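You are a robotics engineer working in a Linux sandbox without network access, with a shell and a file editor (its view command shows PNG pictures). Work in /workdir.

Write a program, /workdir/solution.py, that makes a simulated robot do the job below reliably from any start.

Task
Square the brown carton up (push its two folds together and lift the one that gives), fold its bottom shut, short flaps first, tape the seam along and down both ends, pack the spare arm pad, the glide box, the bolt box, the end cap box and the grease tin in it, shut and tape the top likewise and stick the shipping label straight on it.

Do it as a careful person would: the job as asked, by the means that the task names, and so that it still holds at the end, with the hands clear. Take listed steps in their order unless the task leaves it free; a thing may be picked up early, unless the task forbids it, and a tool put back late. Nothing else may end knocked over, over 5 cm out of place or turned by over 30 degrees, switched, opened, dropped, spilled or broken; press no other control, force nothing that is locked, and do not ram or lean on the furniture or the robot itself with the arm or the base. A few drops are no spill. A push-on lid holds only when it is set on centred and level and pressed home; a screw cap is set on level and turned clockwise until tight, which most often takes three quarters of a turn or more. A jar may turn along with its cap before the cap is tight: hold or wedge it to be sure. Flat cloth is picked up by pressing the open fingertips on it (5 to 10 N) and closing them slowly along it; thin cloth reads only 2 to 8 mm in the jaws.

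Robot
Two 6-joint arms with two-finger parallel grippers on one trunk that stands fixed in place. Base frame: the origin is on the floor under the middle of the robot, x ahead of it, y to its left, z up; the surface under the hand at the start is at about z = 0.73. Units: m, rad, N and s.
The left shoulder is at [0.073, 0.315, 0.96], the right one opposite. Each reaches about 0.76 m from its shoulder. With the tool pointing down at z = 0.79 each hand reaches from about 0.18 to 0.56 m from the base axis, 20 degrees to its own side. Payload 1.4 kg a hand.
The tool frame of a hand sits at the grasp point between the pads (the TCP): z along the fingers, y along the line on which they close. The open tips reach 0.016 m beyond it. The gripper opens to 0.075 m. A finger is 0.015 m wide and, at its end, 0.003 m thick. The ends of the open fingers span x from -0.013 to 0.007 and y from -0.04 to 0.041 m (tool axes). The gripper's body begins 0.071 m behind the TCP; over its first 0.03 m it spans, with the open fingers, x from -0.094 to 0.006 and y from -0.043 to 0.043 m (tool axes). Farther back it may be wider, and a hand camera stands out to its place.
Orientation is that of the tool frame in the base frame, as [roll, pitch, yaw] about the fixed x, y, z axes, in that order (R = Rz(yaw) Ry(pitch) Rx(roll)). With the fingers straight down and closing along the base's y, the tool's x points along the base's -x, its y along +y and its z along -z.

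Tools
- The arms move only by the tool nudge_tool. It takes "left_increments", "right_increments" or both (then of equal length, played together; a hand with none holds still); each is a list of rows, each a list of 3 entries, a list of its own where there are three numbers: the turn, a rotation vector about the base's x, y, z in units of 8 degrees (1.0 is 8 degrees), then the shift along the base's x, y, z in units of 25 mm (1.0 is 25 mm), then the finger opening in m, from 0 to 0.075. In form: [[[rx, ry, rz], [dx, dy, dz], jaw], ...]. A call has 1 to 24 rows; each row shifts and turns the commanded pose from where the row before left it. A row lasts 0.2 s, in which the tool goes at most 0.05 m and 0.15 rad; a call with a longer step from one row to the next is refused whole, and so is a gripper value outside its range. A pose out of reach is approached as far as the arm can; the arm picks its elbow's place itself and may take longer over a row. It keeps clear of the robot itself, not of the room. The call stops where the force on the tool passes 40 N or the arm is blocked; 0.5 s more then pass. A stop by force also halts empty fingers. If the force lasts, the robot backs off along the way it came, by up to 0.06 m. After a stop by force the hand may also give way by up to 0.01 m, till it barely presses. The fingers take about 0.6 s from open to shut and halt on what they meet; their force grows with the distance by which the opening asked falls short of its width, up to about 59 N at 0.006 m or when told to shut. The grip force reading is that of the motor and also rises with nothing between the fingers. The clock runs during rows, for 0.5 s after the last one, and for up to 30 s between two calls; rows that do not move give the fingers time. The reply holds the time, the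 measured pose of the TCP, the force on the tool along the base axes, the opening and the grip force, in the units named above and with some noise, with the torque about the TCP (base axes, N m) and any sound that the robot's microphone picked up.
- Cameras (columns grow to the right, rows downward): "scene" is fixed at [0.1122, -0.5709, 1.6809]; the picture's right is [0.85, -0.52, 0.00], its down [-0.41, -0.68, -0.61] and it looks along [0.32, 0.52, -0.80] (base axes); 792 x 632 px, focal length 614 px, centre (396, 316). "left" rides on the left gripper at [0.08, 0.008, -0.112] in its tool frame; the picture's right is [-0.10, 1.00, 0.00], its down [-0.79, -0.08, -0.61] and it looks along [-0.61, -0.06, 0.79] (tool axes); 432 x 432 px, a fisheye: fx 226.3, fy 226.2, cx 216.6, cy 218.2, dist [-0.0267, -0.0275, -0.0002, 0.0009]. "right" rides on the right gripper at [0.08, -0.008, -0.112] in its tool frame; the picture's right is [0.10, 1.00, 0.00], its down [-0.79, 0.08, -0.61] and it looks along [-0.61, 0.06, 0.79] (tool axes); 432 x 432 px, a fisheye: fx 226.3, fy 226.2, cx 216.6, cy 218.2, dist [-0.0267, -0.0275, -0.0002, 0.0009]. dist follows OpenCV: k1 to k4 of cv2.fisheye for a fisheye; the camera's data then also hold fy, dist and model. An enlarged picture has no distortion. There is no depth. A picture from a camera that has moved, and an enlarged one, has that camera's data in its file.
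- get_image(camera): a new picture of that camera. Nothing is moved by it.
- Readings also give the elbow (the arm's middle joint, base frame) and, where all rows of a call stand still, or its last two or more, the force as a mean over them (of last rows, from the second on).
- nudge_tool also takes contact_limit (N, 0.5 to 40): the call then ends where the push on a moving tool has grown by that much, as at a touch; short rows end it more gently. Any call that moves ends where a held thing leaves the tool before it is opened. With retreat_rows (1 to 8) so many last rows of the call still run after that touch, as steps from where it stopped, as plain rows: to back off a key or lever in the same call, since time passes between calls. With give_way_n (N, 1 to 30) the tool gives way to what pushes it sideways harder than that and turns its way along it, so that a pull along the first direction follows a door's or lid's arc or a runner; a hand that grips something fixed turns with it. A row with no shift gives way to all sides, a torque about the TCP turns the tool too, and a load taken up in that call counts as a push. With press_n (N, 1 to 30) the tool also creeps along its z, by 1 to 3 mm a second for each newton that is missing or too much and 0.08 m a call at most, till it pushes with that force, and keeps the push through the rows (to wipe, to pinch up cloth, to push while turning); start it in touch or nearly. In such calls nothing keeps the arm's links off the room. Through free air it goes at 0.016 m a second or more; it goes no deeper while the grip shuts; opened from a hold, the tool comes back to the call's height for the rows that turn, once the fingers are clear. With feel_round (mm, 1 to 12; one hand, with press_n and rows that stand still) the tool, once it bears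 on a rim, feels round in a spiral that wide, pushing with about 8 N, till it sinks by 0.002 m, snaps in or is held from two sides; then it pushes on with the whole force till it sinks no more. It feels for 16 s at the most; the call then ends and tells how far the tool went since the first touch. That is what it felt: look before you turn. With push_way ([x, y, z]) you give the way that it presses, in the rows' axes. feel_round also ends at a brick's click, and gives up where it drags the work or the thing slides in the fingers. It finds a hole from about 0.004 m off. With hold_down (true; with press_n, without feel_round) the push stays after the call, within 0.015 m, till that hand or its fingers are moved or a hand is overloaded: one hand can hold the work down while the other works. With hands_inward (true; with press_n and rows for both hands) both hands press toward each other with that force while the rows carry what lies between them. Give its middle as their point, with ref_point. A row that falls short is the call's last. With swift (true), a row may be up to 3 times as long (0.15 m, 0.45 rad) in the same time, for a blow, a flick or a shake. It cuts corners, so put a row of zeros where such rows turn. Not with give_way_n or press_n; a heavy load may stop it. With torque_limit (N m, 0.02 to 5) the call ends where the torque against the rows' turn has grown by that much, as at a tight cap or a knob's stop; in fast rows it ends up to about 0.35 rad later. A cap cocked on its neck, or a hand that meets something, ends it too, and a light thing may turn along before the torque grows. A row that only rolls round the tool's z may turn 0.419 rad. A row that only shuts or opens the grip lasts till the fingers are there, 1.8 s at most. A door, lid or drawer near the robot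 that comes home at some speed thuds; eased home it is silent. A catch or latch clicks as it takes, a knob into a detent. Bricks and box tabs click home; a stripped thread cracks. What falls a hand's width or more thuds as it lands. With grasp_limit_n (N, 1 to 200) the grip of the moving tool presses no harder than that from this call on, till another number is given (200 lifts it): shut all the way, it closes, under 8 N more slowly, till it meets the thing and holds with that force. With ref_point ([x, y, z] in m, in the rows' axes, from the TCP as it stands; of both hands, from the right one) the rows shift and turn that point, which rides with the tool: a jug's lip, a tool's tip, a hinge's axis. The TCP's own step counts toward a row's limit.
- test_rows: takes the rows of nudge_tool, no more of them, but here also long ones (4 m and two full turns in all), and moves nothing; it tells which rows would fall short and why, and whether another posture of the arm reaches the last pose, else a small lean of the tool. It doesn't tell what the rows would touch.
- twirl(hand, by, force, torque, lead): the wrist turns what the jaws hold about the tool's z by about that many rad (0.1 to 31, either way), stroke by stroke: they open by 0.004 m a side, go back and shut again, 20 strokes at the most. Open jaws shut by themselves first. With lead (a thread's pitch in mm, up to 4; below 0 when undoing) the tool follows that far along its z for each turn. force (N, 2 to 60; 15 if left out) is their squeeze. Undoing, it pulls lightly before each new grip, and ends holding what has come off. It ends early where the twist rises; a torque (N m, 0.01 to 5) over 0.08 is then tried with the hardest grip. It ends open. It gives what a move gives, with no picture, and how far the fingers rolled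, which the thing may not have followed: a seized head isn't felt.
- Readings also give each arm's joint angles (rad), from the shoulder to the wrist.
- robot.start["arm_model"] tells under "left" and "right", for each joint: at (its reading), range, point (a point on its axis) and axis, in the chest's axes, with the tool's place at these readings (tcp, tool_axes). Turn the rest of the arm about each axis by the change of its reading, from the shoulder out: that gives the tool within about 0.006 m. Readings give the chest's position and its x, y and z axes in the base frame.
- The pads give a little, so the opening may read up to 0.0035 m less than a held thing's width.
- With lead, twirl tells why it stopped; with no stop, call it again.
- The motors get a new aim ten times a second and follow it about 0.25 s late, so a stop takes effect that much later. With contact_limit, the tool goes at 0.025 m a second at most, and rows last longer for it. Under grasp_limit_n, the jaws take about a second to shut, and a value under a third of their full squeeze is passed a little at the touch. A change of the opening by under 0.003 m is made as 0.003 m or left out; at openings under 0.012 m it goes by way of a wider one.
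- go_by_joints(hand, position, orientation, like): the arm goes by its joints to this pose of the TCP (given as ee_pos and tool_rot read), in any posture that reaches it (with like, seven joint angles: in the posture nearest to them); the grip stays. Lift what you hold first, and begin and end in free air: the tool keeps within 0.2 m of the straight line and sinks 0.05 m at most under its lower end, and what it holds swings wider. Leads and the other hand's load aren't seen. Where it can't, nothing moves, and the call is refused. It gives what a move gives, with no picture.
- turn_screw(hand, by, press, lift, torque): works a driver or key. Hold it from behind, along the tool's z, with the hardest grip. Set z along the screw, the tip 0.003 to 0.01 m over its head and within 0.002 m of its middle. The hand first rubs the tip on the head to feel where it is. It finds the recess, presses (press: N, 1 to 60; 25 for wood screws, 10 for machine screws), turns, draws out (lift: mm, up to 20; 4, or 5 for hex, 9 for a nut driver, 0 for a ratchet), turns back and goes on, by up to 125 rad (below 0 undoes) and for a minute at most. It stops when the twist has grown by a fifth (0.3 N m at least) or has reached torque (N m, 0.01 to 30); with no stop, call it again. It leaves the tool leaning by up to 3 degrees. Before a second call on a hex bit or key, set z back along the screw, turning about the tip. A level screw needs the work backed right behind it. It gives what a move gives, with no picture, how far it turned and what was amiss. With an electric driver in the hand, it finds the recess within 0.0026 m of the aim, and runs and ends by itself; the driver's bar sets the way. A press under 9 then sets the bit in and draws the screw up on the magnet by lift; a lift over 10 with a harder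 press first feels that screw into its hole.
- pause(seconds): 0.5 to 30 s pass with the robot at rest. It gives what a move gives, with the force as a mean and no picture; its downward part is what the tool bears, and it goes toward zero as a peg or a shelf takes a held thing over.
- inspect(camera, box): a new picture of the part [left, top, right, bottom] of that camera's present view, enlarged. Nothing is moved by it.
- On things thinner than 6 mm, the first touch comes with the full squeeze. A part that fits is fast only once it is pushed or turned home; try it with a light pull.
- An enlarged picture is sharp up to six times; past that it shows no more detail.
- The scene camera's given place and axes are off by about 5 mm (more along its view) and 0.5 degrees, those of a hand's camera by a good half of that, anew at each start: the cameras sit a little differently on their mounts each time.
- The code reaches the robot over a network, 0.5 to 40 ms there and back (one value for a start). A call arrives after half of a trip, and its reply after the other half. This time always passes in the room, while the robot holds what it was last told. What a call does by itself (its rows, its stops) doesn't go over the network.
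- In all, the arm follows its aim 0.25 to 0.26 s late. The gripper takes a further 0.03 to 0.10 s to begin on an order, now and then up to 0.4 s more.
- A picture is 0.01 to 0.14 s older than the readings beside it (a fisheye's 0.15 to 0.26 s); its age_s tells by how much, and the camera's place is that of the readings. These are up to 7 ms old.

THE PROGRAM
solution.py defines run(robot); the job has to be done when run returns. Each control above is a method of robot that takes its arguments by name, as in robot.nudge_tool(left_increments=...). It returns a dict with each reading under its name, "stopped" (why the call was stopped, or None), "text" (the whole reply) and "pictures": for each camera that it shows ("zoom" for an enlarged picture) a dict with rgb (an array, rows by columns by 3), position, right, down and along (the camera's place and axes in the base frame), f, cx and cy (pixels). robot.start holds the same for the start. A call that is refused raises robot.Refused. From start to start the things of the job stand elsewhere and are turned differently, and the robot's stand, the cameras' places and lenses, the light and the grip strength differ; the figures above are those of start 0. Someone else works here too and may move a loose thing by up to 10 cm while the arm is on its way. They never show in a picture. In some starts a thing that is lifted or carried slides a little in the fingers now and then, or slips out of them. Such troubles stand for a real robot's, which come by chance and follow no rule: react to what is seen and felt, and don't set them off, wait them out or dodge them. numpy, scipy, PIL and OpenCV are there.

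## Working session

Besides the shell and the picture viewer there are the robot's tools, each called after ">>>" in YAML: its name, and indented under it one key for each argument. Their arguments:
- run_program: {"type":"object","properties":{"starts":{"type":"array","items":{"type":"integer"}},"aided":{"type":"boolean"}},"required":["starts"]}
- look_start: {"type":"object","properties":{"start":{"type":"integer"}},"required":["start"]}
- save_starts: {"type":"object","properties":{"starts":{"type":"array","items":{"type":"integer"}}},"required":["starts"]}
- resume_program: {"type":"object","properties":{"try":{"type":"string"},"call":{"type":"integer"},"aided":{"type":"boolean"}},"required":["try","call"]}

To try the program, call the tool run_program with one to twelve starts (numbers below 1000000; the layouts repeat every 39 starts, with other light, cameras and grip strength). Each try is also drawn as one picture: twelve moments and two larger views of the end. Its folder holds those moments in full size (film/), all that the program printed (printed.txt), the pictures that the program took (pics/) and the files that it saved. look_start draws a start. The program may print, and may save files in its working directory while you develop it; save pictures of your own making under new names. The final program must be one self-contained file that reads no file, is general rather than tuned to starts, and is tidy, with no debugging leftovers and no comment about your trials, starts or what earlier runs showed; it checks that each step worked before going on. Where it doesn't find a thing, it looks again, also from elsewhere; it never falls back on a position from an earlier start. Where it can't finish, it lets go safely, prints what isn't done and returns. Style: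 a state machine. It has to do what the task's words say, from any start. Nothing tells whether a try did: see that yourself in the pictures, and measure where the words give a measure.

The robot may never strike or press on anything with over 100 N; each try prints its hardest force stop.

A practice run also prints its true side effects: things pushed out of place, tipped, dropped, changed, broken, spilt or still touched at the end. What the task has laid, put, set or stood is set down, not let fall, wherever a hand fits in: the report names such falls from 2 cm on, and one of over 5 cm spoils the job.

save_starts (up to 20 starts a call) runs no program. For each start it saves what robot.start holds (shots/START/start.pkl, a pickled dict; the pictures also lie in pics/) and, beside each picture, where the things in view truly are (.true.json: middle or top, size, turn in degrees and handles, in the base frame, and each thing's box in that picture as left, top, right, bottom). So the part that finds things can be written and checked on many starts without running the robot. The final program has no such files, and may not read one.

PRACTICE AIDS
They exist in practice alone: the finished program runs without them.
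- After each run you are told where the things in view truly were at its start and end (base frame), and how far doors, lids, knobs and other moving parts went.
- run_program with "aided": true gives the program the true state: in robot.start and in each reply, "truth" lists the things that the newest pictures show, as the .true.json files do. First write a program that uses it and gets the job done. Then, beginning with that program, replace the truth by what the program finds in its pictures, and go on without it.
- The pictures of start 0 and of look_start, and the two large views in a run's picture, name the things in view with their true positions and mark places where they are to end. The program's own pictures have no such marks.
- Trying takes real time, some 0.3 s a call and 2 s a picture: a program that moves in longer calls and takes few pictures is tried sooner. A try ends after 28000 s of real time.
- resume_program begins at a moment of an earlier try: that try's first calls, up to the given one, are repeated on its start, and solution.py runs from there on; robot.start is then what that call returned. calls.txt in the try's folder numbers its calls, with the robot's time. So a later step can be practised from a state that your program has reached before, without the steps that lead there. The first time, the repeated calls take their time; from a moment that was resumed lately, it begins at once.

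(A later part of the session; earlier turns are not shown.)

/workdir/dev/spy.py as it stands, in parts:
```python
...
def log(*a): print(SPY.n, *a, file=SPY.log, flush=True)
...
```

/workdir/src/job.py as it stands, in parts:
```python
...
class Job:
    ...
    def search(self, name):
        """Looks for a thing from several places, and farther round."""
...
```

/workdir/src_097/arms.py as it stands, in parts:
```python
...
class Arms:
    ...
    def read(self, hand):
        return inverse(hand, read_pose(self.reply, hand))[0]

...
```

>>> run_program:
  starts: [91,92,93,94,95,96,79,80]
  aided: true

```text
start 91: the program ran to its end; ended at 1459 s after 1073 calls; force stops 0; side effects: none; picture: runs/098_start91/film.png
truly, at the start (base frame, m): brown carton middle [0.421, -0.042, 0.732], turned -89.0 degrees; spare arm pad middle [0.422, 0.282, 0.754], turned 93.0 degrees; brown carton inside top [0.376, -0.043, 0.818], turned -89.0 degrees; glide box middle [0.634, 0.255, 0.761], turned 93.0 degrees; bolt box middle [0.539, 0.244, 0.757], turned 93.0 degrees; end cap box middle [0.628, 0.349, 0.759], turned -177.0 degrees; grease tin middle [0.524, 0.338, 0.757], turned 93.0 degrees; shipping label middle [0.517, -0.55, 0.817], turned -91.0 degrees; teal work t-shirt middle [0.477, 0.572, 0.774], its own corners (two of the hem, then the upper outer ends) [[0.383, 0.564, 0.734], [0.488, 0.592, 0.732], [0.397, 0.444, 0.742], [0.408, 0.632, 0.731]], the middle of its top edge [0.588, 0.54, 0.734], 12% lying open; brown carton back bottom flap middle [0.33, -0.213, 0.742], turned to 0.0 degrees (shut 90.0, open 0.0); red tape gun middle [0.498, -0.395, 0.771], turned -1.0 degrees; packing board middle [0.503, -0.48, 0.736],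 turned -91.0 degrees; brown carton back wall middle [0.423, -0.212, 0.742], turned to 178.0 degrees (shut 90.0, open 0.0); label feeder middle [0.543, -0.55, 0.779], turned -91.0 degrees; order board middle [0.517, 0.288, 0.736], turned 93.0 degrees; brown carton back top flap middle [0.517, -0.211, 0.742], turned to 0.0 degrees (shut 90.0, open 0.0)
truly, at the end (base frame, m): brown carton middle [0.492, -0.141, 0.782], turned -178.0 degrees; shipping label middle [0.493, -0.094, 0.835], turned -88.0 degrees; red tape gun middle [0.499, -0.392, 0.771], turned 0.0 degrees; teal work t-shirt middle [0.477, 0.572, 0.774], its own corners (two of the hem, then the upper outer ends) [[0.383, 0.564, 0.734], [0.488, 0.592, 0.732], [0.397, 0.444, 0.742], [0.408, 0.632, 0.731]], the middle of its top edge [0.588, 0.54, 0.734], 12% lying open; packing board middle [0.506, -0.482, 0.736], turned -90.0 degrees; label feeder middle [0.546, -0.552, 0.779], turned -90.0 degrees; order board middle [0.506, 0.291, 0.736], turned 93.0 degrees; brown carton front top flap middle [0.49, -0.098, 0.833], turned to 90.2 degrees (shut 90.0, open 0.0); brown carton right top flap middle [0.408, -0.057, 0.829], turned to 90.5 degrees (shut 90.0, open 0.0); brown carton right wall middle [0.365, -0.059, 0.782], turned to 88.6 degrees (shut 90.0, open 0.0)
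truly, parts that move: brown carton back bottom flap turns from 90 (shut) to 0 (open) degrees: 0 at the start, -2.1 to 90.4 on the way, 90 at the end; brown carton back wall turns from 90 (shut) to 0 (open) degrees: 178 at the start, 45 to 178 on the way, 91.4 at the end; brown carton back top flap turns from 90 (shut) to 0 (open) degrees: 0 at the start, -0.1 to 90.3 on the way, 90.2 at the end; brown carton right bottom flap turns from 90 (shut) to 0 (open) degrees: -0 at the start, -0.8 to 153 on the way, 89.7 at the end; brown carton left wall turns from 90 (shut) to 0 (open) degrees: 2 at the start, 2 to 96.6 on the way, 88.6 at the end; brown carton left bottom flap turns from 90 (shut) to 0 (open) degrees: 0 at the start, 0 to 152 on the way, 89.7 at the end; brown carton front bottom flap turns from 90 (shut) to 0 (open) degrees: 0 at the start, -2.9 to 90.4 on the way, 90 at the end; brown carton left top flap turns from 90 (shut) to 0 (open) degrees: 0 at the start, 0 to 141.1 on the way, 89.9 at the end
pack: stopped in row 5 (left hand): the held thing left the tool; the commanded pose is now the measured one
tape: the tape didn't stick all the way
tape: the tape didn't stick all the way
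The job is done.

start 92: the program ran to its end; ended at 1154 s after 817 calls; force stops 0; side effects: none; picture: runs/098_start92/film.png
truly, at the start (base frame, m): brown carton middle [0.472, 0.072, 0.732], turned -99.0 degrees; spare arm pad middle [0.409, 0.364, 0.754], turned 84.0 degrees; brown carton inside top [0.428, 0.08, 0.818], turned -99.0 degrees; glide box middle [0.614, 0.302, 0.761], turned 84.0 degrees; bolt box middle [0.519, 0.307, 0.757], turned 84.0 degrees; end cap box middle [0.624, 0.397, 0.759], turned 174.0 degrees; grease tin middle [0.519, 0.403, 0.757], turned 84.0 degrees; shipping label middle [0.632, -0.49, 0.817], turned -74.0 degrees; brown carton back bottom flap middle [0.351, -0.08, 0.742], turned to 0.0 degrees (shut 90.0, open 0.0); brown carton right bottom flap middle [0.349, -0.115, 0.735], turned to -0.0 degrees (shut 90.0, open 0.0); brown carton front bottom flap middle [0.379, 0.088, 0.732], turned to 0.0 degrees (shut 90.0, open 0.0); brown carton back wall middle [0.444, -0.095, 0.742], turned to 178.0 degrees (shut 90.0, open 0.0); brown carton left bottom flap middle [0.389, 0.122, 0.739], turned to 0.0 degrees (shut 90.0, open 0.0); brown carton right wall middle [0.438, -0.13, 0.735], turned to 2.0 degrees (shut 90.0, open 0.0); teal work t-shirt middle [0.477, 0.672, 0.774], its own corners (two of the hem, then the upper outer ends) [[0.383, 0.664, 0.734], [0.488, 0.692, 0.732], [0.397, 0.544, 0.742], [0.408, 0.732, 0.731]], the middle of its top edge [0.588, 0.64, 0.734], 12% lying open; brown carton left wall middle [0.477, 0.107, 0.739], turned to 2.0 degrees (shut 90.0, open 0.0)
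truly, at the end (base frame, m): brown carton middle [0.487, -0.118, 0.782], turned -174.0 degrees; shipping label middle [0.48, -0.079, 0.835], turned -84.0 degrees; order board middle [0.496, 0.357, 0.736], turned 85.0 degrees; teal work t-shirt middle [0.477, 0.672, 0.774], its own corners (two of the hem, then the upper outer ends) [[0.383, 0.664, 0.734], [0.488, 0.692, 0.732], [0.397, 0.544, 0.742], [0.408, 0.732, 0.731]], the middle of its top edge [0.588, 0.64, 0.734], 12% lying open; red tape gun middle [0.59, -0.344, 0.771], turned 15.0 degrees; packing board middle [0.599, -0.426, 0.736], turned -74.0 degrees; label feeder middle [0.657, -0.483, 0.779], turned -74.0 degrees; brown carton front top flap middle [0.482, -0.075, 0.833], turned to 90.3 degrees (shut 90.0, open 0.0); brown carton right top flap middle [0.397, -0.04, 0.827], turned to 92.4 degrees (shut 90.0, open 0.0); brown carton right wall middle [0.354, -0.046, 0.782], turned to 88.6 degrees (shut 90.0, open 0.0); brown carton back wall middle [0.464, 0.054, 0.782], turned to 91.4 degrees (shut 90.0, open 0.0)
truly, parts that move: brown carton back bottom flap turns from 90 (shut) to 0 (open) degrees: 0 at the start, -2.8 to 90.3 on the way, 90 at the end; brown carton right bottom flap turns from 90 (shut) to 0 (open) degrees: -0 at the start, -0 to 150.9 on the way, 89.7 at the end; brown carton front bottom flap turns from 90 (shut) to 0 (open) degrees: 0 at the start, -4.6 to 90.4 on the way, 90 at the end; brown carton back wall turns from 90 (shut) to 0 (open) degrees: 178 at the start, 45 to 178 on the way, 91.4 at the end; brown carton left bottom flap turns from 90 (shut) to 0 (open) degrees: 0 at the start, -0.7 to 152.1 on the way, 89.7 at the end; brown carton right wall turns from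 90 (shut) to 0 (open) degrees: 2 at the start, 2 to 135 on the way, 88.6 at the end; brown carton left wall turns from 90 (shut) to 0 (open) degrees: 2 at the start, 2 to 95.9 on the way, 88.6 at the end; brown carton back top flap turns from 90 (shut) to 0 (open) degrees: 0 at the start, -1.6 to 90.4 on the way, 90.3 at the end
The job is done.

start 93: the program ran to its end; ended at 1268 s after 939 calls; force stops 0; side effects: none; picture: runs/098_start93/film.png
truly, at the start (base frame, m): spare arm pad middle [0.636, 0.457, 0.754], turned -97.0 degrees; brown carton inside top [0.448, 0.167, 0.818], turned -86.0 degrees; glide box middle [0.432, 0.523, 0.761], turned -97.0 degrees; bolt box middle [0.527, 0.516, 0.757], turned -97.0 degrees; end cap box middle [0.42, 0.429, 0.759], turned -7.0 degrees; grease tin middle [0.525, 0.42, 0.757], turned -97.0 degrees; shipping label middle [0.586, -0.362, 0.817], turned -89.0 degrees; brown carton back bottom flap middle [0.412, -0.006, 0.742], turned to 0.0 degrees (shut 90.0, open 0.0); brown carton right bottom flap middle [0.418, -0.041, 0.735], turned to -0.0 degrees (shut 90.0, open 0.0); brown carton front bottom flap middle [0.399, 0.164, 0.732], turned to 0.0 degrees (shut 90.0, open 0.0); brown carton left bottom flap middle [0.4, 0.199, 0.739], turned to 0.0 degrees (shut 90.0, open 0.0); brown carton back wall middle [0.505, 0.001, 0.742], turned to 178.0 degrees (shut 90.0, open 0.0); brown carton right wall middle [0.508, -0.034, 0.735], turned to 2.0 degrees (shut 90.0, open 0.0); brown carton left wall middle [0.49, 0.206, 0.739], turned to 2.0 degrees (shut 90.0, open 0.0); brown carton back top flap middle [0.599, 0.009, 0.742], turned to 0.0 degrees (shut 90.0, open 0.0); brown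 carton right top flap middle [0.598, -0.027, 0.735], turned to -0.0 degrees (shut 90.0, open 0.0)
truly, at the end (base frame, m): brown carton middle [0.49, -0.045, 0.782], turned -169.0 degrees; shipping label middle [0.477, -0.01, 0.835], turned -80.0 degrees; order board middle [0.546, 0.474, 0.736], turned -97.0 degrees; label feeder middle [0.612, -0.361, 0.779], turned -89.0 degrees; packing board middle [0.57, -0.292, 0.736], turned -89.0 degrees; brown carton back wall middle [0.453, 0.124, 0.782], turned to 91.4 degrees (shut 90.0, open 0.0); brown carton back top flap middle [0.461, 0.082, 0.833], turned to 90.3 degrees (shut 90.0, open 0.0); red tape gun middle [0.558, -0.211, 0.771], turned 1.0 degrees; brown carton right top flap middle [0.394, 0.025, 0.826], turned to 94.2 degrees (shut 90.0, open 0.0)
truly, parts that move: brown carton back bottom flap turns from 90 (shut) to 0 (open) degrees: 0 at the start, -1 to 90.4 on the way, 90 at the end; brown carton right bottom flap turns from 90 (shut) to 0 (open) degrees: -0 at the start, -0.6 to 153.3 on the way, 89.7 at the end; brown carton front bottom flap turns from 90 (shut) to 0 (open) degrees: 0 at the start, -0.8 to 90.4 on the way, 90 at the end; brown carton left bottom flap turns from 90 (shut) to 0 (open) degrees: 0 at the start, -0.2 to 151.8 on the way, 89.7 at the end; brown carton back wall turns from 90 (shut) to 0 (open) degrees: 178 at the start, 45 to 178 on the way, 91.4 at the end; brown carton right wall turns from 90 (shut) to 0 (open) degrees: 2 at the start, 2 to 135 on the way, 88.6 at the end; brown carton left wall turns from 90 (shut) to 0 (open) degrees: 2 at the start, 2 to 99.3 on the way, 88.6 at the end; brown carton back top flap turns from 90 (shut) to 0 (open) degrees: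 0 at the start, -2.6 to 90.4 on the way, 90.3 at the end
tape: the tape didn't stick all the way
The job is done.

start 94: the program ran to its end; ended at 1130 s after 811 calls; force stops 0; side effects: none; picture: runs/098_start94/film.png
truly, at the start (base frame, m): spare arm pad middle [0.727, 0.26, 0.754], turned -100.0 degrees; brown carton inside top [0.465, 0.014, 0.818], turned -103.0 degrees; glide box middle [0.528, 0.337, 0.761], turned -100.0 degrees; bolt box middle [0.622, 0.325, 0.757], turned -100.0 degrees; end cap box middle [0.511, 0.243, 0.759], turned -10.0 degrees; grease tin middle [0.615, 0.23, 0.757], turned -100.0 degrees; shipping label middle [0.588, -0.559, 0.817], turned -88.0 degrees; brown carton back bottom flap middle [0.379, -0.14, 0.742], turned to 0.0 degrees (shut 90.0, open 0.0); brown carton right bottom flap middle [0.375, -0.175, 0.735], turned to -0.0 degrees (shut 90.0, open 0.0); brown carton front bottom flap middle [0.418, 0.025, 0.732], turned to 0.0 degrees (shut 90.0, open 0.0); brown carton left bottom flap middle [0.429, 0.058, 0.739], turned to 0.0 degrees (shut 90.0, open 0.0); brown carton back wall middle [0.47, -0.162, 0.742], turned to 178.0 degrees (shut 90.0, open 0.0); brown carton right wall middle [0.462, -0.196, 0.735], turned to 2.0 degrees (shut 90.0, open 0.0); brown carton left wall middle [0.517, 0.038, 0.739], turned to 2.0 degrees (shut 90.0, open 0.0); brown carton back top flap middle [0.562, -0.183, 0.742], turned to 0.0 degrees (shut 90.0, open 0.0); teal work t-shirt middle [0.527, 0.572, 0.774], its own corners (two of the hem, then the upper outer ends) [[0.433, 0.564, 0.734], [0.538, 0.592, 0.732], [0.447, 0.444, 0.742], [0.458, 0.632, 0.731]], the middle of its top edge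 [0.638, 0.54, 0.734], 12% lying open
truly, at the end (base frame, m): brown carton middle [0.492, -0.146, 0.782], turned -175.0 degrees; shipping label middle [0.486, -0.105, 0.835], turned -86.0 degrees; teal work t-shirt middle [0.527, 0.572, 0.774], its own corners (two of the hem, then the upper outer ends) [[0.433, 0.564, 0.734], [0.538, 0.592, 0.732], [0.447, 0.444, 0.742], [0.458, 0.632, 0.731]], the middle of its top edge [0.638, 0.54, 0.734], 12% lying open; red tape gun middle [0.564, -0.403, 0.771], turned 2.0 degrees; packing board middle [0.571, -0.49, 0.736], turned -88.0 degrees; label feeder middle [0.614, -0.559, 0.779], turned -88.0 degrees; brown carton front top flap middle [0.489, -0.103, 0.833], turned to 90.3 degrees (shut 90.0, open 0.0); brown carton right top flap middle [0.405, -0.065, 0.828], turned to 91.4 degrees (shut 90.0, open 0.0); brown carton right wall middle [0.362, -0.07, 0.782], turned to 88.6 degrees (shut 90.0, open 0.0); order board middle [0.624, 0.279, 0.736], turned -102.0 degrees; brown carton front bottom flap middle [0.489, -0.103, 0.732], turned to 90.0 degrees (shut 90.0, open 0.0)
truly, parts that move: brown carton back bottom flap turns from 90 (shut) to 0 (open) degrees: 0 at the start, -2.6 to 90.3 on the way, 90 at the end; brown carton right bottom flap turns from 90 (shut) to 0 (open) degrees: -0 at the start, -1.2 to 146.2 on the way, 89.7 at the end; brown carton front bottom flap turns from 90 (shut) to 0 (open) degrees: 0 at the start, -3.6 to 90.3 on the way, 90 at the end; brown carton left bottom flap turns from 90 (shut) to 0 (open) degrees: 0 at the start, -1.4 to 150.1 on the way, 89.7 at the end; brown carton back wall turns from 90 (shut) to 0 (open) degrees: 178 at the start, 45 to 178 on the way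, 91.4 at the end; brown carton right wall turns from 90 (shut) to 0 (open) degrees: 2 at the start, 2 to 135 on the way, 88.6 at the end; brown carton left wall turns from 90 (shut) to 0 (open) degrees: 2 at the start, 2 to 135 on the way, 88.6 at the end; brown carton back top flap turns from 90 (shut) to 0 (open) degrees: 0 at the start, -1.8 to 90.3 on the way, 90.2 at the end
The job is done.

start 95: the program ran to its end; ended at 1159 s after 846 calls; force stops 0; side effects: none; picture: runs/098_start95/film.png
truly, at the start (base frame, m): brown carton middle [0.442, 0.104, 0.732], turned -57.0 degrees; spare arm pad middle [0.597, 0.381, 0.754], turned -88.0 degrees; brown carton inside top [0.405, 0.08, 0.818], turned -57.0 degrees; glide box middle [0.386, 0.415, 0.761], turned -88.0 degrees; bolt box middle [0.481, 0.423, 0.757], turned -88.0 degrees; end cap box middle [0.389, 0.32, 0.759], turned 2.0 degrees; grease tin middle [0.494, 0.328, 0.757], turned -88.0 degrees; shipping label middle [0.515, -0.472, 0.817], turned -97.0 degrees; brown carton left bottom flap middle [0.348, 0.084, 0.739], turned to 0.0 degrees (shut 90.0, open 0.0); brown carton front bottom flap middle [0.364, 0.053, 0.732], turned to 0.0 degrees (shut 90.0, open 0.0); brown carton back bottom flap middle [0.456, -0.09, 0.742], turned to 0.0 degrees (shut 90.0, open 0.0); brown carton left wall middle [0.423, 0.133, 0.739], turned to 2.0 degrees (shut 90.0, open 0.0); brown carton back wall middle [0.535, -0.038, 0.742], turned to 178.0 degrees (shut 90.0, open 0.0); brown carton left top flap middle [0.498, 0.183, 0.739], turned to 0.0 degrees (shut 90.0, open 0.0); brown carton front top flap middle [0.521, 0.155, 0.732], turned to 0.0 degrees (shut 90.0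, open 0.0); teal work t-shirt middle [0.477, 0.672, 0.774], its own corners (two of the hem, then the upper outer ends) [[0.383, 0.664, 0.734], [0.488, 0.692, 0.732], [0.397, 0.544, 0.742], [0.408, 0.732, 0.731]], the middle of its top edge [0.588, 0.64, 0.734], 12% lying open
truly, at the end (base frame, m): brown carton middle [0.494, -0.076, 0.782], turned -171.0 degrees; shipping label middle [0.49, -0.032, 0.835], turned -80.0 degrees; label feeder middle [0.541, -0.476, 0.779], turned -97.0 degrees; packing board middle [0.508, -0.401, 0.736], turned -97.0 degrees; order board middle [0.502, 0.38, 0.736], turned -90.0 degrees; red tape gun middle [0.512, -0.313, 0.771], turned -7.0 degrees; teal work t-shirt middle [0.477, 0.672, 0.774], its own corners (two of the hem, then the upper outer ends) [[0.383, 0.664, 0.734], [0.488, 0.692, 0.732], [0.397, 0.544, 0.742], [0.408, 0.732, 0.731]], the middle of its top edge [0.588, 0.64, 0.734], 12% lying open; brown carton back wall middle [0.462, 0.095, 0.782], turned to 91.4 degrees (shut 90.0, open 0.0); brown carton back top flap middle [0.469, 0.053, 0.833], turned to 90.3 degrees (shut 90.0, open 0.0); brown carton front top flap middle [0.487, -0.033, 0.833], turned to 90.3 degrees (shut 90.0, open 0.0)
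truly, parts that move: brown carton left bottom flap turns from 90 (shut) to 0 (open) degrees: 0 at the start, -0.7 to 155.1 on the way, 89.7 at the end; brown carton front bottom flap turns from 90 (shut) to 0 (open) degrees: 0 at the start, 0 to 90.4 on the way, 90 at the end; brown carton back bottom flap turns from 90 (shut) to 0 (open) degrees: 0 at the start, 0 to 90.4 on the way, 90 at the end; brown carton left wall turns from 90 (shut) to 0 (open) degrees: 2 at the start, 2 to 135 on the way, 88.6 at the end; brown carton back wall turns from 90 (shut) to 0 (open) degrees: 178 at the start, 45 to 178 on the way, 91.4 at the end; brown carton left top flap turns from 90 (shut) to 0 (open) degrees: 0 at the start, 0 to 141.1 on the way, 90.2 at the end; brown carton front top flap turns from 90 (shut) to 0 (open) degrees: 0 at the start, -1.8 to 90.4 on the way, 90.3 at the end; brown carton right bottom flap turns from 90 (shut) to 0 (open) degrees: -0 at the start, -1.9 to 152.7 on the way, 89.7 at the end
pack: stopped in row 4 (left hand): the held thing left the tool; the commanded pose is now the measured one
The job is done.

start 96: the program ran to its end; ended at 848 s after 617 calls; force stops 0; side effects: none; picture: runs/098_start96/film.png
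truly, at the start (base frame, m): brown carton middle [0.422, 0.003, 0.732], turned -58.0 degrees; spare arm pad middle [0.556, 0.267, 0.754], turned -96.0 degrees; brown carton inside top [0.385, -0.021, 0.818], turned -58.0 degrees; glide box middle [0.351, 0.328, 0.761], turned -96.0 degrees; bolt box middle [0.446, 0.324, 0.757], turned -96.0 degrees; end cap box middle [0.341, 0.234, 0.759], turned -6.0 degrees; grease tin middle [0.446, 0.228, 0.757], turned -96.0 degrees; shipping label middle [0.485, -0.565, 0.817], turned -90.0 degrees; teal work t-shirt middle [0.427, 0.573, 0.774], its own corners (two of the hem, then the upper outer ends) [[0.333, 0.564, 0.734], [0.437, 0.592, 0.732], [0.346, 0.444, 0.742], [0.358, 0.632, 0.731]], the middle of its top edge [0.537, 0.54, 0.734], 12% lying open; red tape gun middle [0.463, -0.41, 0.771], turned 0.0 degrees; packing board middle [0.47, -0.495, 0.736], turned -90.0 degrees; label feeder middle [0.511, -0.565, 0.779], turned -90.0 degrees; brown carton right bottom flap middle [0.456, -0.218, 0.735], turned to -0.0 degrees (shut 90.0, open 0.0); brown carton back bottom flap middle [0.434, -0.19, 0.742], turned to 0.0 degrees (shut 90.0, open 0.0); order board middle [0.461, 0.277, 0.736], turned -96.0 degrees; brown carton back wall middle [0.513, -0.14, 0.742], turned to 178.0 degrees (shut 90.0, open 0.0)
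truly, at the end (base frame, m): brown carton middle [0.403, -0.058, 0.782], turned 121.0 degrees; spare arm pad middle [0.514, -0.012, 0.749], turned 120.0 degrees; bolt box middle [0.505, 0.005, 0.776], turned 121.0 degrees; end cap box middle [0.446, -0.029, 0.79], turned -58.0 degrees; grease tin middle [0.503, 0.005, 0.806], turned -104.0 degrees; shipping label middle [0.485, -0.565, 0.817], turned -90.0 degrees; red tape gun middle [0.33, -0.52, 0.771], turned 32.0 degrees; teal work t-shirt middle [0.427, 0.573, 0.774], its own corners (two of the hem, then the upper outer ends) [[0.333, 0.564, 0.734], [0.437, 0.592, 0.732], [0.346, 0.444, 0.742], [0.358, 0.632, 0.731]], the middle of its top edge [0.537, 0.54, 0.734], 12% lying open; packing board middle [0.47, -0.495, 0.736], turned -90.0 degrees; label feeder middle [0.511, -0.565, 0.779], turned -90.0 degrees; order board middle [0.461, 0.277, 0.736], turned -96.0 degrees; brown carton front top flap middle [0.402, -0.059, 0.876], turned to -1.4 degrees (shut 90.0, open 0.0); brown carton right wall middle [0.413, 0.094, 0.782], turned to 87.7 degrees (shut 90.0, open 0.0); brown carton right top flap middle [0.436, 0.058, 0.826], turned to 94.0 degrees (shut 90.0, open 0.0); brown carton left top flap middle [0.515, -0.079, 0.829], turned to 90.4 degrees (shut 90.0, open 0.0); brown carton left wall middle [0.539, -0.115, 0.782], turned to 87.7 degrees (shut 90.0, open 0.0)
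truly, parts that move: brown carton right bottom flap turns from 90 (shut) to 0 (open) degrees: -0 at the start, -0.6 to 148.2 on the way, 89.7 at the end; brown carton back bottom flap turns from 90 (shut) to 0 (open) degrees: 0 at the start, -2.7 to 90.3 on the way, 90 at the end; brown carton back wall turns from 90 (shut) to 0 (open) degrees: 178 at the start, 45 to 178 on the way, 92.3 at the end; brown carton left wall turns from 90 (shut) to 0 (open) degrees: 2 at the start, 2 to 94.7 on the way, 87.7 at the end; brown carton left top flap turns from 90 (shut) to 0 (open) degrees: 0 at the start, 0 to 141.2 on the way, 90.4 at the end; brown carton front top flap turns from 90 (shut) to 0 (open) degrees: 0 at the start, -2.2 to 1.9 on the way, -1.4 at the end; brown carton left bottom flap turns from 90 (shut) to 0 (open) degrees: 0 at the start, -0.7 to 151.7 on the way, 89.7 at the end; brown carton front bottom flap turns from 90 (shut) to 0 (open) degrees: 0 at the start, -2.1 to 90.3 on the way, 90 at the end
fold_long: the carton has been moved
fold_long: a hand can't reach its place
fold_long: a hand can't reach its place
fold_long: a hand can't reach its place
fold_long: a hand can't reach its place
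Not done: fold the top shut, tape the top, put the tape gun back, stick the label on.

start 79: the program ran to its end; ended at 1308 s after 965 calls; force stops 0; side effects: none; picture: runs/098_start79/film.png
truly, at the start (base frame, m): spare arm pad middle [0.496, 0.352, 0.754], turned 81.0 degrees; brown carton inside top [0.396, 0.045, 0.818], turned -101.0 degrees; glide box middle [0.698, 0.281, 0.761], turned 81.0 degrees; bolt box middle [0.603, 0.29, 0.757], turned 81.0 degrees; end cap box middle [0.712, 0.374, 0.759], turned 171.0 degrees; grease tin middle [0.608, 0.386, 0.757], turned 81.0 degrees; shipping label middle [0.539, -0.485, 0.817], turned -83.0 degrees; brown carton back bottom flap middle [0.316, -0.113, 0.742], turned to 0.0 degrees (shut 90.0, open 0.0); brown carton right bottom flap middle [0.314, -0.148, 0.735], turned to -0.0 degrees (shut 90.0, open 0.0); brown carton front bottom flap middle [0.347, 0.054, 0.732], turned to 0.0 degrees (shut 90.0, open 0.0); brown carton back wall middle [0.408, -0.13, 0.742], turned to 178.0 degrees (shut 90.0, open 0.0); brown carton left bottom flap middle [0.357, 0.088, 0.739], turned to 0.0 degrees (shut 90.0, open 0.0); brown carton right wall middle [0.402, -0.165, 0.735], turned to 2.0 degrees (shut 90.0, open 0.0); brown carton left wall middle [0.446, 0.071, 0.739], turned to 2.0 degrees (shut 90.0, open 0.0); brown carton back top flap middle [0.501, -0.147, 0.742], turned to 0.0 degrees (shut 90.0, open 0.0); brown carton right top flap middle [0.49, -0.181, 0.735], turned to -0.0 degrees (shut 90.0, open 0.0)
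truly, at the end (base frame, m): brown carton middle [0.49, -0.099, 0.782], turned -171.0 degrees; shipping label middle [0.477, -0.058, 0.835], turned -81.0 degrees; red tape gun middle [0.502, -0.332, 0.771], turned 6.0 degrees; packing board middle [0.516, -0.417, 0.736], turned -83.0 degrees; teal work t-shirt middle [0.477, 0.622, 0.774], its own corners (two of the hem, then the upper outer ends) [[0.383, 0.614, 0.734], [0.488, 0.642, 0.732], [0.397, 0.494, 0.742], [0.408, 0.682, 0.731]], the middle of its top edge [0.588, 0.59, 0.734], 12% lying open; label feeder middle [0.565, -0.482, 0.779], turned -83.0 degrees; order board middle [0.587, 0.341, 0.736], turned 81.0 degrees; brown carton front top flap middle [0.483, -0.056, 0.833], turned to 90.3 degrees (shut 90.0, open 0.0); brown carton back wall middle [0.46, 0.072, 0.782], turned to 91.4 degrees (shut 90.0, open 0.0); brown carton right top flap middle [0.397, -0.024, 0.826], turned to 93.9 degrees (shut 90.0, open 0.0); brown carton right wall middle [0.354, -0.032, 0.782], turned to 88.6 degrees (shut 90.0, open 0.0)
truly, parts that move: brown carton back bottom flap turns from 90 (shut) to 0 (open) degrees: 0 at the start, -0.6 to 90.3 on the way, 90 at the end; brown carton right bottom flap turns from 90 (shut) to 0 (open) degrees: -0 at the start, -1.3 to 144.1 on the way, 89.7 at the end; brown carton front bottom flap turns from 90 (shut) to 0 (open) degrees: 0 at the start, -0.3 to 90.4 on the way, 90 at the end; brown carton back wall turns from 90 (shut) to 0 (open) degrees: 178 at the start, 45 to 178 on the way, 91.4 at the end; brown carton left bottom flap turns from 90 (shut) to 0 (open) degrees: 0 at the start, -0.5 to 154 on the way, 89.7 at the end; brown carton right wall turns from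 90 (shut) to 0 (open) degrees: 2 at the start, 2 to 135 on the way, 88.6 at the end; brown carton left wall turns from 90 (shut) to 0 (open) degrees: 2 at the start, 2 to 135 on the way, 88.6 at the end; brown carton back top flap turns from 90 (shut) to 0 (open) degrees: 0 at the start, -0.1 to 90.4 on the way, 90.3 at the end
tape: the tape didn't stick all the way
pack: the jaws don't get round the end cap box
The job is done.

start 80: the program ran to its end; ended at 1211 s after 869 calls; force stops 1, the hardest at 40 N; side effects: none; picture: runs/098_start80/film.png
truly, at the start (base frame, m): brown carton middle [0.418, 0.022, 0.732], turned -82.0 degrees; spare arm pad middle [0.763, 0.298, 0.754], turned -86.0 degrees; brown carton inside top [0.374, 0.016, 0.818], turned -82.0 degrees; glide box middle [0.551, 0.322, 0.761], turned -86.0 degrees; bolt box middle [0.645, 0.334, 0.757], turned -86.0 degrees; end cap box middle [0.558, 0.227, 0.759], turned 4.0 degrees; grease tin middle [0.662, 0.24, 0.757], turned -86.0 degrees; shipping label middle [0.533, -0.491, 0.817], turned -86.0 degrees; brown carton back bottom flap middle [0.347, -0.159, 0.742], turned to 0.0 degrees (shut 90.0, open 0.0); brown carton front bottom flap middle [0.325, 0.01, 0.732], turned to 0.0 degrees (shut 90.0, open 0.0); brown carton left bottom flap middle [0.324, 0.045, 0.739], turned to 0.0 degrees (shut 90.0, open 0.0); brown carton back wall middle [0.44, -0.146, 0.742], turned to 178.0 degrees (shut 90.0, open 0.0); brown carton left wall middle [0.413, 0.057, 0.739], turned to 2.0 degrees (shut 90.0, open 0.0); teal work t-shirt middle [0.477, 0.622, 0.774], its own corners (two of the hem, then the upper outer ends) [[0.383, 0.614, 0.734], [0.488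, 0.642, 0.732], [0.397, 0.494, 0.742], [0.408, 0.682, 0.731]], the middle of its top edge [0.588, 0.59, 0.734], 12% lying open; brown carton back top flap middle [0.533, -0.134, 0.742], turned to 0.0 degrees (shut 90.0, open 0.0); brown carton front top flap middle [0.511, 0.035, 0.732], turned to 0.0 degrees (shut 90.0, open 0.0)
truly, at the end (base frame, m): brown carton middle [0.492, -0.138, 0.782], turned -174.0 degrees; shipping label middle [0.483, -0.094, 0.835], turned -85.0 degrees; red tape gun middle [0.498, -0.333, 0.771], turned 5.0 degrees; packing board middle [0.513, -0.422, 0.736], turned -86.0 degrees; label feeder middle [0.56, -0.489, 0.779], turned -85.0 degrees; teal work t-shirt middle [0.477, 0.622, 0.774], its own corners (two of the hem, then the upper outer ends) [[0.383, 0.614, 0.734], [0.488, 0.642, 0.732], [0.397, 0.494, 0.742], [0.408, 0.682, 0.731]], the middle of its top edge [0.588, 0.59, 0.734], 12% lying open; brown carton front top flap middle [0.487, -0.095, 0.833], turned to 90.2 degrees (shut 90.0, open 0.0); brown carton right top flap middle [0.402, -0.059, 0.827], turned to 93.4 degrees (shut 90.0, open 0.0); brown carton right wall middle [0.36, -0.065, 0.782], turned to 88.6 degrees (shut 90.0, open 0.0); order board middle [0.661, 0.29, 0.736], turned -87.0 degrees
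truly, parts that move: brown carton back bottom flap turns from 90 (shut) to 0 (open) degrees: 0 at the start, -2.7 to 90.4 on the way, 90 at the end; brown carton front bottom flap turns from 90 (shut) to 0 (open) degrees: 0 at the start, -3.7 to 90.4 on the way, 90 at the end; brown carton left bottom flap turns from 90 (shut) to 0 (open) degrees: 0 at the start, -3.1 to 152.5 on the way, 89.7 at the end; brown carton back wall turns from 90 (shut) to 0 (open) degrees: 178 at the start, 45 to 178 on the way, 91.4 at the end; brown carton left wall turns from 90 (shut) to 0 (open) degrees: 2 at the start, 2 to 92.6 on the way, 88.6 at the end; brown carton back top flap turns from 90 (shut) to 0 (open) degrees: 0 at the start, -1.3 to 90.4 on the way, 90.3 at the end; brown carton front top flap turns from 90 (shut) to 0 (open) degrees: 0 at the start, -1.5 to 90.4 on the way, 90.2 at the end; brown carton right bottom flap turns from 90 (shut) to 0 (open) degrees: -0 at the start, -0 to 154.9 on the way, 89.7 at the end
square_up: stopped in row 8 (right hand): the force on the tool passed its limit at 40 N (the readings are from after the stop); the commanded pose is now the measured one
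pack: a hand fell short of its place
pack: stopped in row 5 (left hand): the held thing left the tool; the commanded pose is now the measured one
Not done: square the carton up.
```

```bash
cd /workdir; grep -n "== " runs/098_start96/log.txt | tail -22 | tr '\n' ' '; echo; dev/g 098_start96 '== return_board' 210 | cut -c1-210 | head -70
```

```text
80:221 == tape t=318 160:311 == lay_gun t=432 165:325 == turn_over t=451 175:348 == fetch_board t=490 187:370 == pack t=519 198:406 == pack t=568 207:435 == pack t=608 216:464 == pack t=650 225:490 == pack t=686 234:515 == return_board t=718 242:536 == fold_short t=739 255:562 == fold_long t=797 258:567 == recover t=803 263:579 == fold_long t=817 265:580 == recover t=817 270:590 == fold_long t=825 272:591 == recover t=825 277:601 == fold_long t=832 279:602 == recover t=832 284:612 == fold_long t=840 286:613 == give_up t=840 287:617 == None t=848 rss 296 
515 == return_board t=718
517 find met [0.80 0.80] order board at 0.455 0.279 0.731 -6 err -5.2 1.0 0.6 mm 0.4 deg
521 carton met [0.69] at 0.370 0.006 50 open 92 flaps -2/1/-0/-0 err [-1.7 1.1 0.7] 0.2 tilt 0 open 87.7 bot 90/90/90/90
536 carton met [0.80] at 0.459 -0.050 48 open 92 flaps -1/1/-1/-1 err [-0.7 -0.3 0.6] 0.2 tilt 0 open 87.7 bot 90/90/90/90
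536 == fold_short t=739
540 carton met [0.66] at 0.458 -0.050 48 open 92 flaps -1/0/-1/-1 err [-1.8 0.1 0.7] 0.7 tilt 0 open 87.7 bot 90/90/90/90
543    stroke 18 18 tips 18 14 reach 67 68 T[0.459 -0.049 0.782] b-132 tilt -0 open 87.7 bot 90/90/90/90 top -1/11/-1/12 F [ 2 -3 -2] [-3 2 0]
545    stroke 45 45 tips 41 24 reach 55 60 T[0.459 -0.049 0.782] b-132 tilt -0 open 87.7 bot 90/90/90/90 top -1/20/-1/32 F [ 3 -4 -4] [-4 4 -4]
547    stroke 75 75 tips 75 81 reach 51 58 T[0.459 -0.049 0.782] b-132 tilt 0 open 87.7 bot 90/90/90/90 top -1/79/-1/66 F [ 2 -1 -4] [ 0 1 -1]
549    stroke 110 110 tips 110 108 reach 51 58 T[0.459 -0.049 0.782] b-132 tilt 0 open 87.7 bot 90/90/90/90 top -1/106/-1/106 F [ 1 1 -5] [ 1 1 -3]
551    stroke 140 140 tips 130 138 reach 58 51 T[0.459 -0.049 0.783] b-132 tilt 0 open 87.7 bot 90/90/90/90 top -1/133/-1/130 F [ 0 1 -4] [ 1 -1 -1]
553    bend 143 146 T[0.459 -0.049 0.783] b-132 tilt 0 open 87.7 bot 90/90/90/90 top -1/141/-1/144 F [-1 2 -3] [ 2 -2 -1]
555    bend 152 146 T[0.459 -0.049 0.782] b-132 tilt 0 open 87.7 bot 90/90/90/90 top -1/141/-1/154 F [-1 2 -3] [ 2 -2 -1]
557    held T[0.459 -0.049 0.783] b-132 tilt 0 open 87.7 bot 90/90/90/90 top -1/141/-1/154 F [-1 2 -2] [ 2 -2 -2]
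562 carton met [0.60] at 0.459 -0.049 48 open 93 flaps -0/93/-2/90 err [-0.3 0.3 0.9] 0.5 tilt 0 open 87.7 bot 90/90/90/90 top -1/90/-1/94
562 long flap was -1.72 got [-30.7] met [0.43 0.67]
562 long flap was -0.33 got [-0.7] met [0.77 0.77]
562 == fold_long t=797
566 carton met [0.18 0.53] at 0.470 -0.013 33 open 93 flaps -1/95/-31/90 err [-1.7 0.8 0.7] 0.4 tilt 0 open 87.7 bot 90/90/90/90 top -1/90/-3/94
567    TROUBLE fold_long the carton has been moved T[0.472 -0.014 0.782] b-148 tilt 0 open 87.7 bot 90/90/90/90 top -1/90/-3/94 F [ 3 -1 -4] [ 0 1 -1]
567 == recover t=803
576 carton met [0.66] at 0.473 -0.009 31 open 93 flaps -1/94/-1/89 err [-1. -0.3 0.9] 0.2 tilt 0 open 87.7 bot 90/90/90/90 top -1/90/-3/94
576 long flap was -1.37 got [-1.2] met [0.78 0.78]
576 long flap was -1.22 got [-1.3] met [0.78 0.78]
579 carton met [0.66] at 0.473 -0.009 31 open 93 flaps -1/95/-1/89 err [-0.7 -0.3 0.9] 0.2 tilt 0 open 87.7 bot 90/90/90/90 top -1/90/-3/94
579 == fold_long t=817
580    TROUBLE fold_long a hand can't reach its place T[0.474 -0.009 0.782] b-149 tilt 0 open 87.7 bot 90/90/90/90 top -1/90/-3/94 F [0 0 0] [0 1 1]
580 == recover t=817
587 carton met [0.69] at 0.472 -0.008 31 open 93 flaps -1/94/-1/87 err [-1.8 1. 0.9] 0.1 tilt 0 open 87.7 bot 90/90/90/90 top -1/90/-3/94
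587 long flap was -1.42 got [-1.4] met [0.81 0.81]
587 long flap was -1.17 got [-1.2] met [0.73 0.73]
590 carton met [0.67] at 0.472 -0.007 31 open 93 flaps -1/95/-1/87 err [-2.4 2. 0.9] 0.1 tilt 0 open 87.7 bot 90/90/90/90 top -1/90/-3/94
590 == fold_long t=825
591    TROUBLE fold_long a hand can't reach its place T[0.474 -0.009 0.782] b-149 tilt 0 open 87.7 bot 90/90/90/90 top -1/90/-3/94 F [0 0 0] [0 0 0]
591 == recover t=825
598 carton met [0.66] at 0.473 -0.009 31 open 93 flaps -1/94/-1/88 err [-1.1 0.2 0.9] 0.1 tilt 0 open 87.7 bot 90/90/90/90 top -1/90/-3/94
598 long flap was -1.35 got [-1.4] met [0.81 0.81]
598 long flap was -1.17 got [-1.] met [0.72 0.73]
601 carton met [0.66] at 0.473 -0.009 31 open 93 flaps -1/95/-1/88 err [-1.2 0.4 0.9] 0.1 tilt 0 open 87.7 bot 90/90/90/90 top -1/90/-3/94
601 == fold_long t=832
602    TROUBLE fold_long a hand can't reach its place T[0.474 -0.009 0.782] b-149 tilt 0 open 87.7 bot 90/90/90/90 top -1/90/-3/94 F [0 0 0] [ 1 0 -1]
602 == recover t=832
609 carton met [0.67] at 0.472 -0.009 31 open 93 flaps -1/94/-1/88 err [-1.6 0.7 0.9] 0.1 tilt 0 open 87.7 bot 90/90/90/90 top -1/90/-3/94
609 long flap was -1.24 got [-1.3] met [0.81 0.81]
609 long flap was -1.14 got [-1.1] met [0.75 0.75]
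612 carton met [0.66] at 0.472 -0.008 31 open 93 flaps -1/95/-1/87 err [-1.6 0.9 0.9] 0.1 tilt 0 open 87.7 bot 90/90/90/90 top -1/90/-3/94
612 == fold_long t=840
613    TROUBLE fold_long a hand can't reach its place T[0.474 -0.009 0.782] b-149 tilt 0 open 87.7 bot 90/90/90/90 top -1/90/-3/94 F [0 0 0] [ 1 0 -3]
613 == give_up t=840
617 == None t=848 rss 296
```

```bash
cd /workdir && cat dev/o; dev/o 520 3 098_start96/n0562
```

```text
#!/usr/bin/env python3
# o size cols RUN/nNNNN[:plain] ...: what was found, over the pictures of a note
__name__='x'
exec(open('/workdir/dev/t14.py').read())
ims=[]; s=int(sys.argv[1])
for a in sys.argv[3:]:
    a,_,o=a.partition(':'); f=sorted(glob.glob('/workdir/runs/'+a+'*.pkl'))[-1]; j,V,st=state_at(f); d=pickle.load(open(f,'rb'))
    name=d['thing'][0] if d['thing'] else 'carton'
    parts=[] if 'p' in o else placed(d['thing'][1],SHAPES[name]) if d['thing'] else Carton(*d['found']).parts()
    for k,v in enumerate(V):
        if any(c.isdigit() for c in o) and str(k) not in o: continue
        im=draw2(v,v.rgb,parts,j.eyes.parts(name)); ims.append(cv2.resize(im,None,fx=s/max(im.shape),fy=s/max(im.shape),interpolation=cv2.INTER_AREA))
sheet(ims,int(sys.argv[2]))
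```

View /workdir/view/m.png

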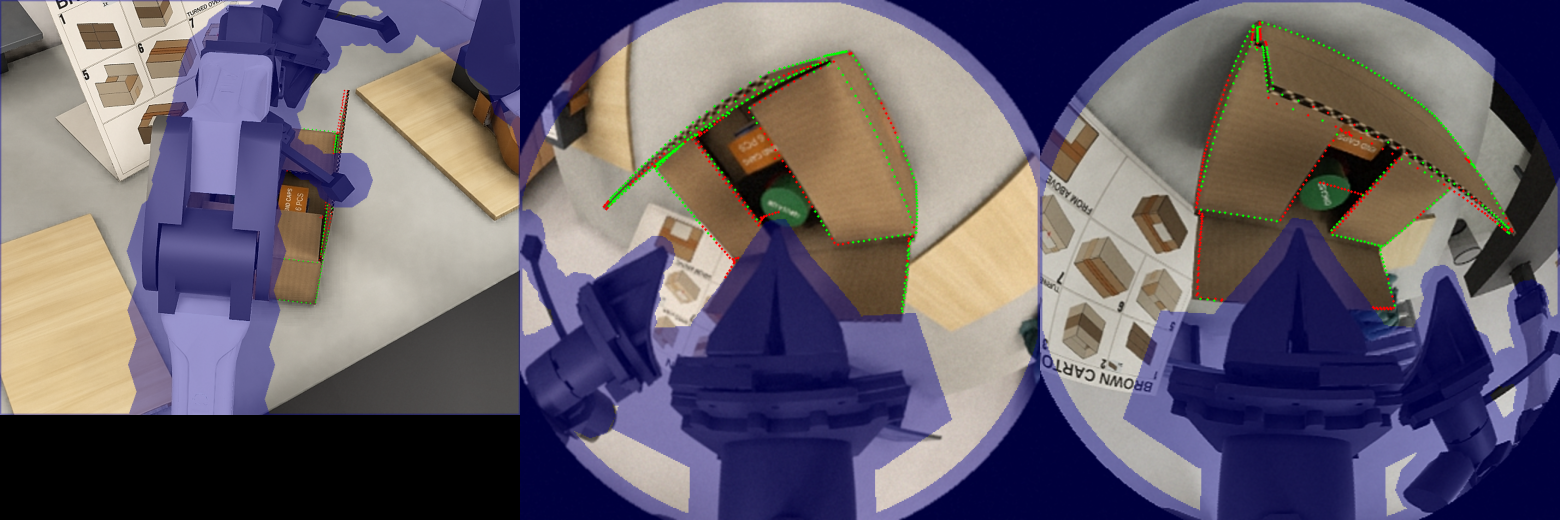

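```bash
cd /workdir && python3 - <<'EOF'
import glob,re
rows=[]
for f in sorted(glob.glob('/workdir/runs/09*/log.txt')):
    L=open(f).read().splitlines(); k=0
    for i,l in enumerate(L):
        if ' carton met' in l: last=l; k=0
        m=re.search(r'long flap was (\S+) got \[\s*(\S+?)\s*\] met \[(\S+) (\S+)\]',l)
        if m:
            was,got,m0,m1=map(float,m.groups()); t=re.findall(r'(bot|top) (\S+)',last); k+=1
            rows.append((f.split('/')[-2],l.split()[0],k,was,got,m0,m1,t))
print(len(rows))
for r in rows:
    if r[6]-r[5]>0.06 or r[5]<0.45: print(*r)
EOF
```

```text
126
092_start88 196 1 -1.69 -6.0 0.68 0.76 [('bot', '-1/96/-2/96'), ('top', '0/0/0/-0')]
092_start88 610 2 53.91 52.0 0.72 0.8 [('bot', '90/90/90/90'), ('top', '53/88/53/93')]
092_start89 548 1 -2.03 -2.8 0.57 0.67 [('bot', '90/90/90/90'), ('top', '-1/86/-2/94')]
098_start80 198 1 -1.3 1.6 0.55 0.65 [('bot', '-1/93/-1/95'), ('top', '1/0/0/-0')]
098_start91 617 1 0.37 0.4 0.4 0.4 [('bot', '90/90/90/90'), ('top', '-2/86/-0/91')]
098_start92 592 1 -1.71 -40.2 0.58 0.69 [('bot', '90/90/90/90'), ('top', '-1/86/-2/92')]
098_start93 712 1 -1.0 -40.2 0.37 0.46 [('bot', '90/90/90/90'), ('top', '-7/86/-1/94')]
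098_start93 742 2 54.06 51.5 0.73 0.82 [('bot', '90/90/90/90'), ('top', '53/88/54/94')]
098_start94 193 1 -0.53 -38.0 0.38 0.49 [('bot', '-1/96/-2/96'), ('top', '0/0/0/-0')]
098_start96 562 1 -1.72 -30.7 0.43 0.67 [('bot', '90/90/90/90'), ('top', '-1/90/-1/94')]
```

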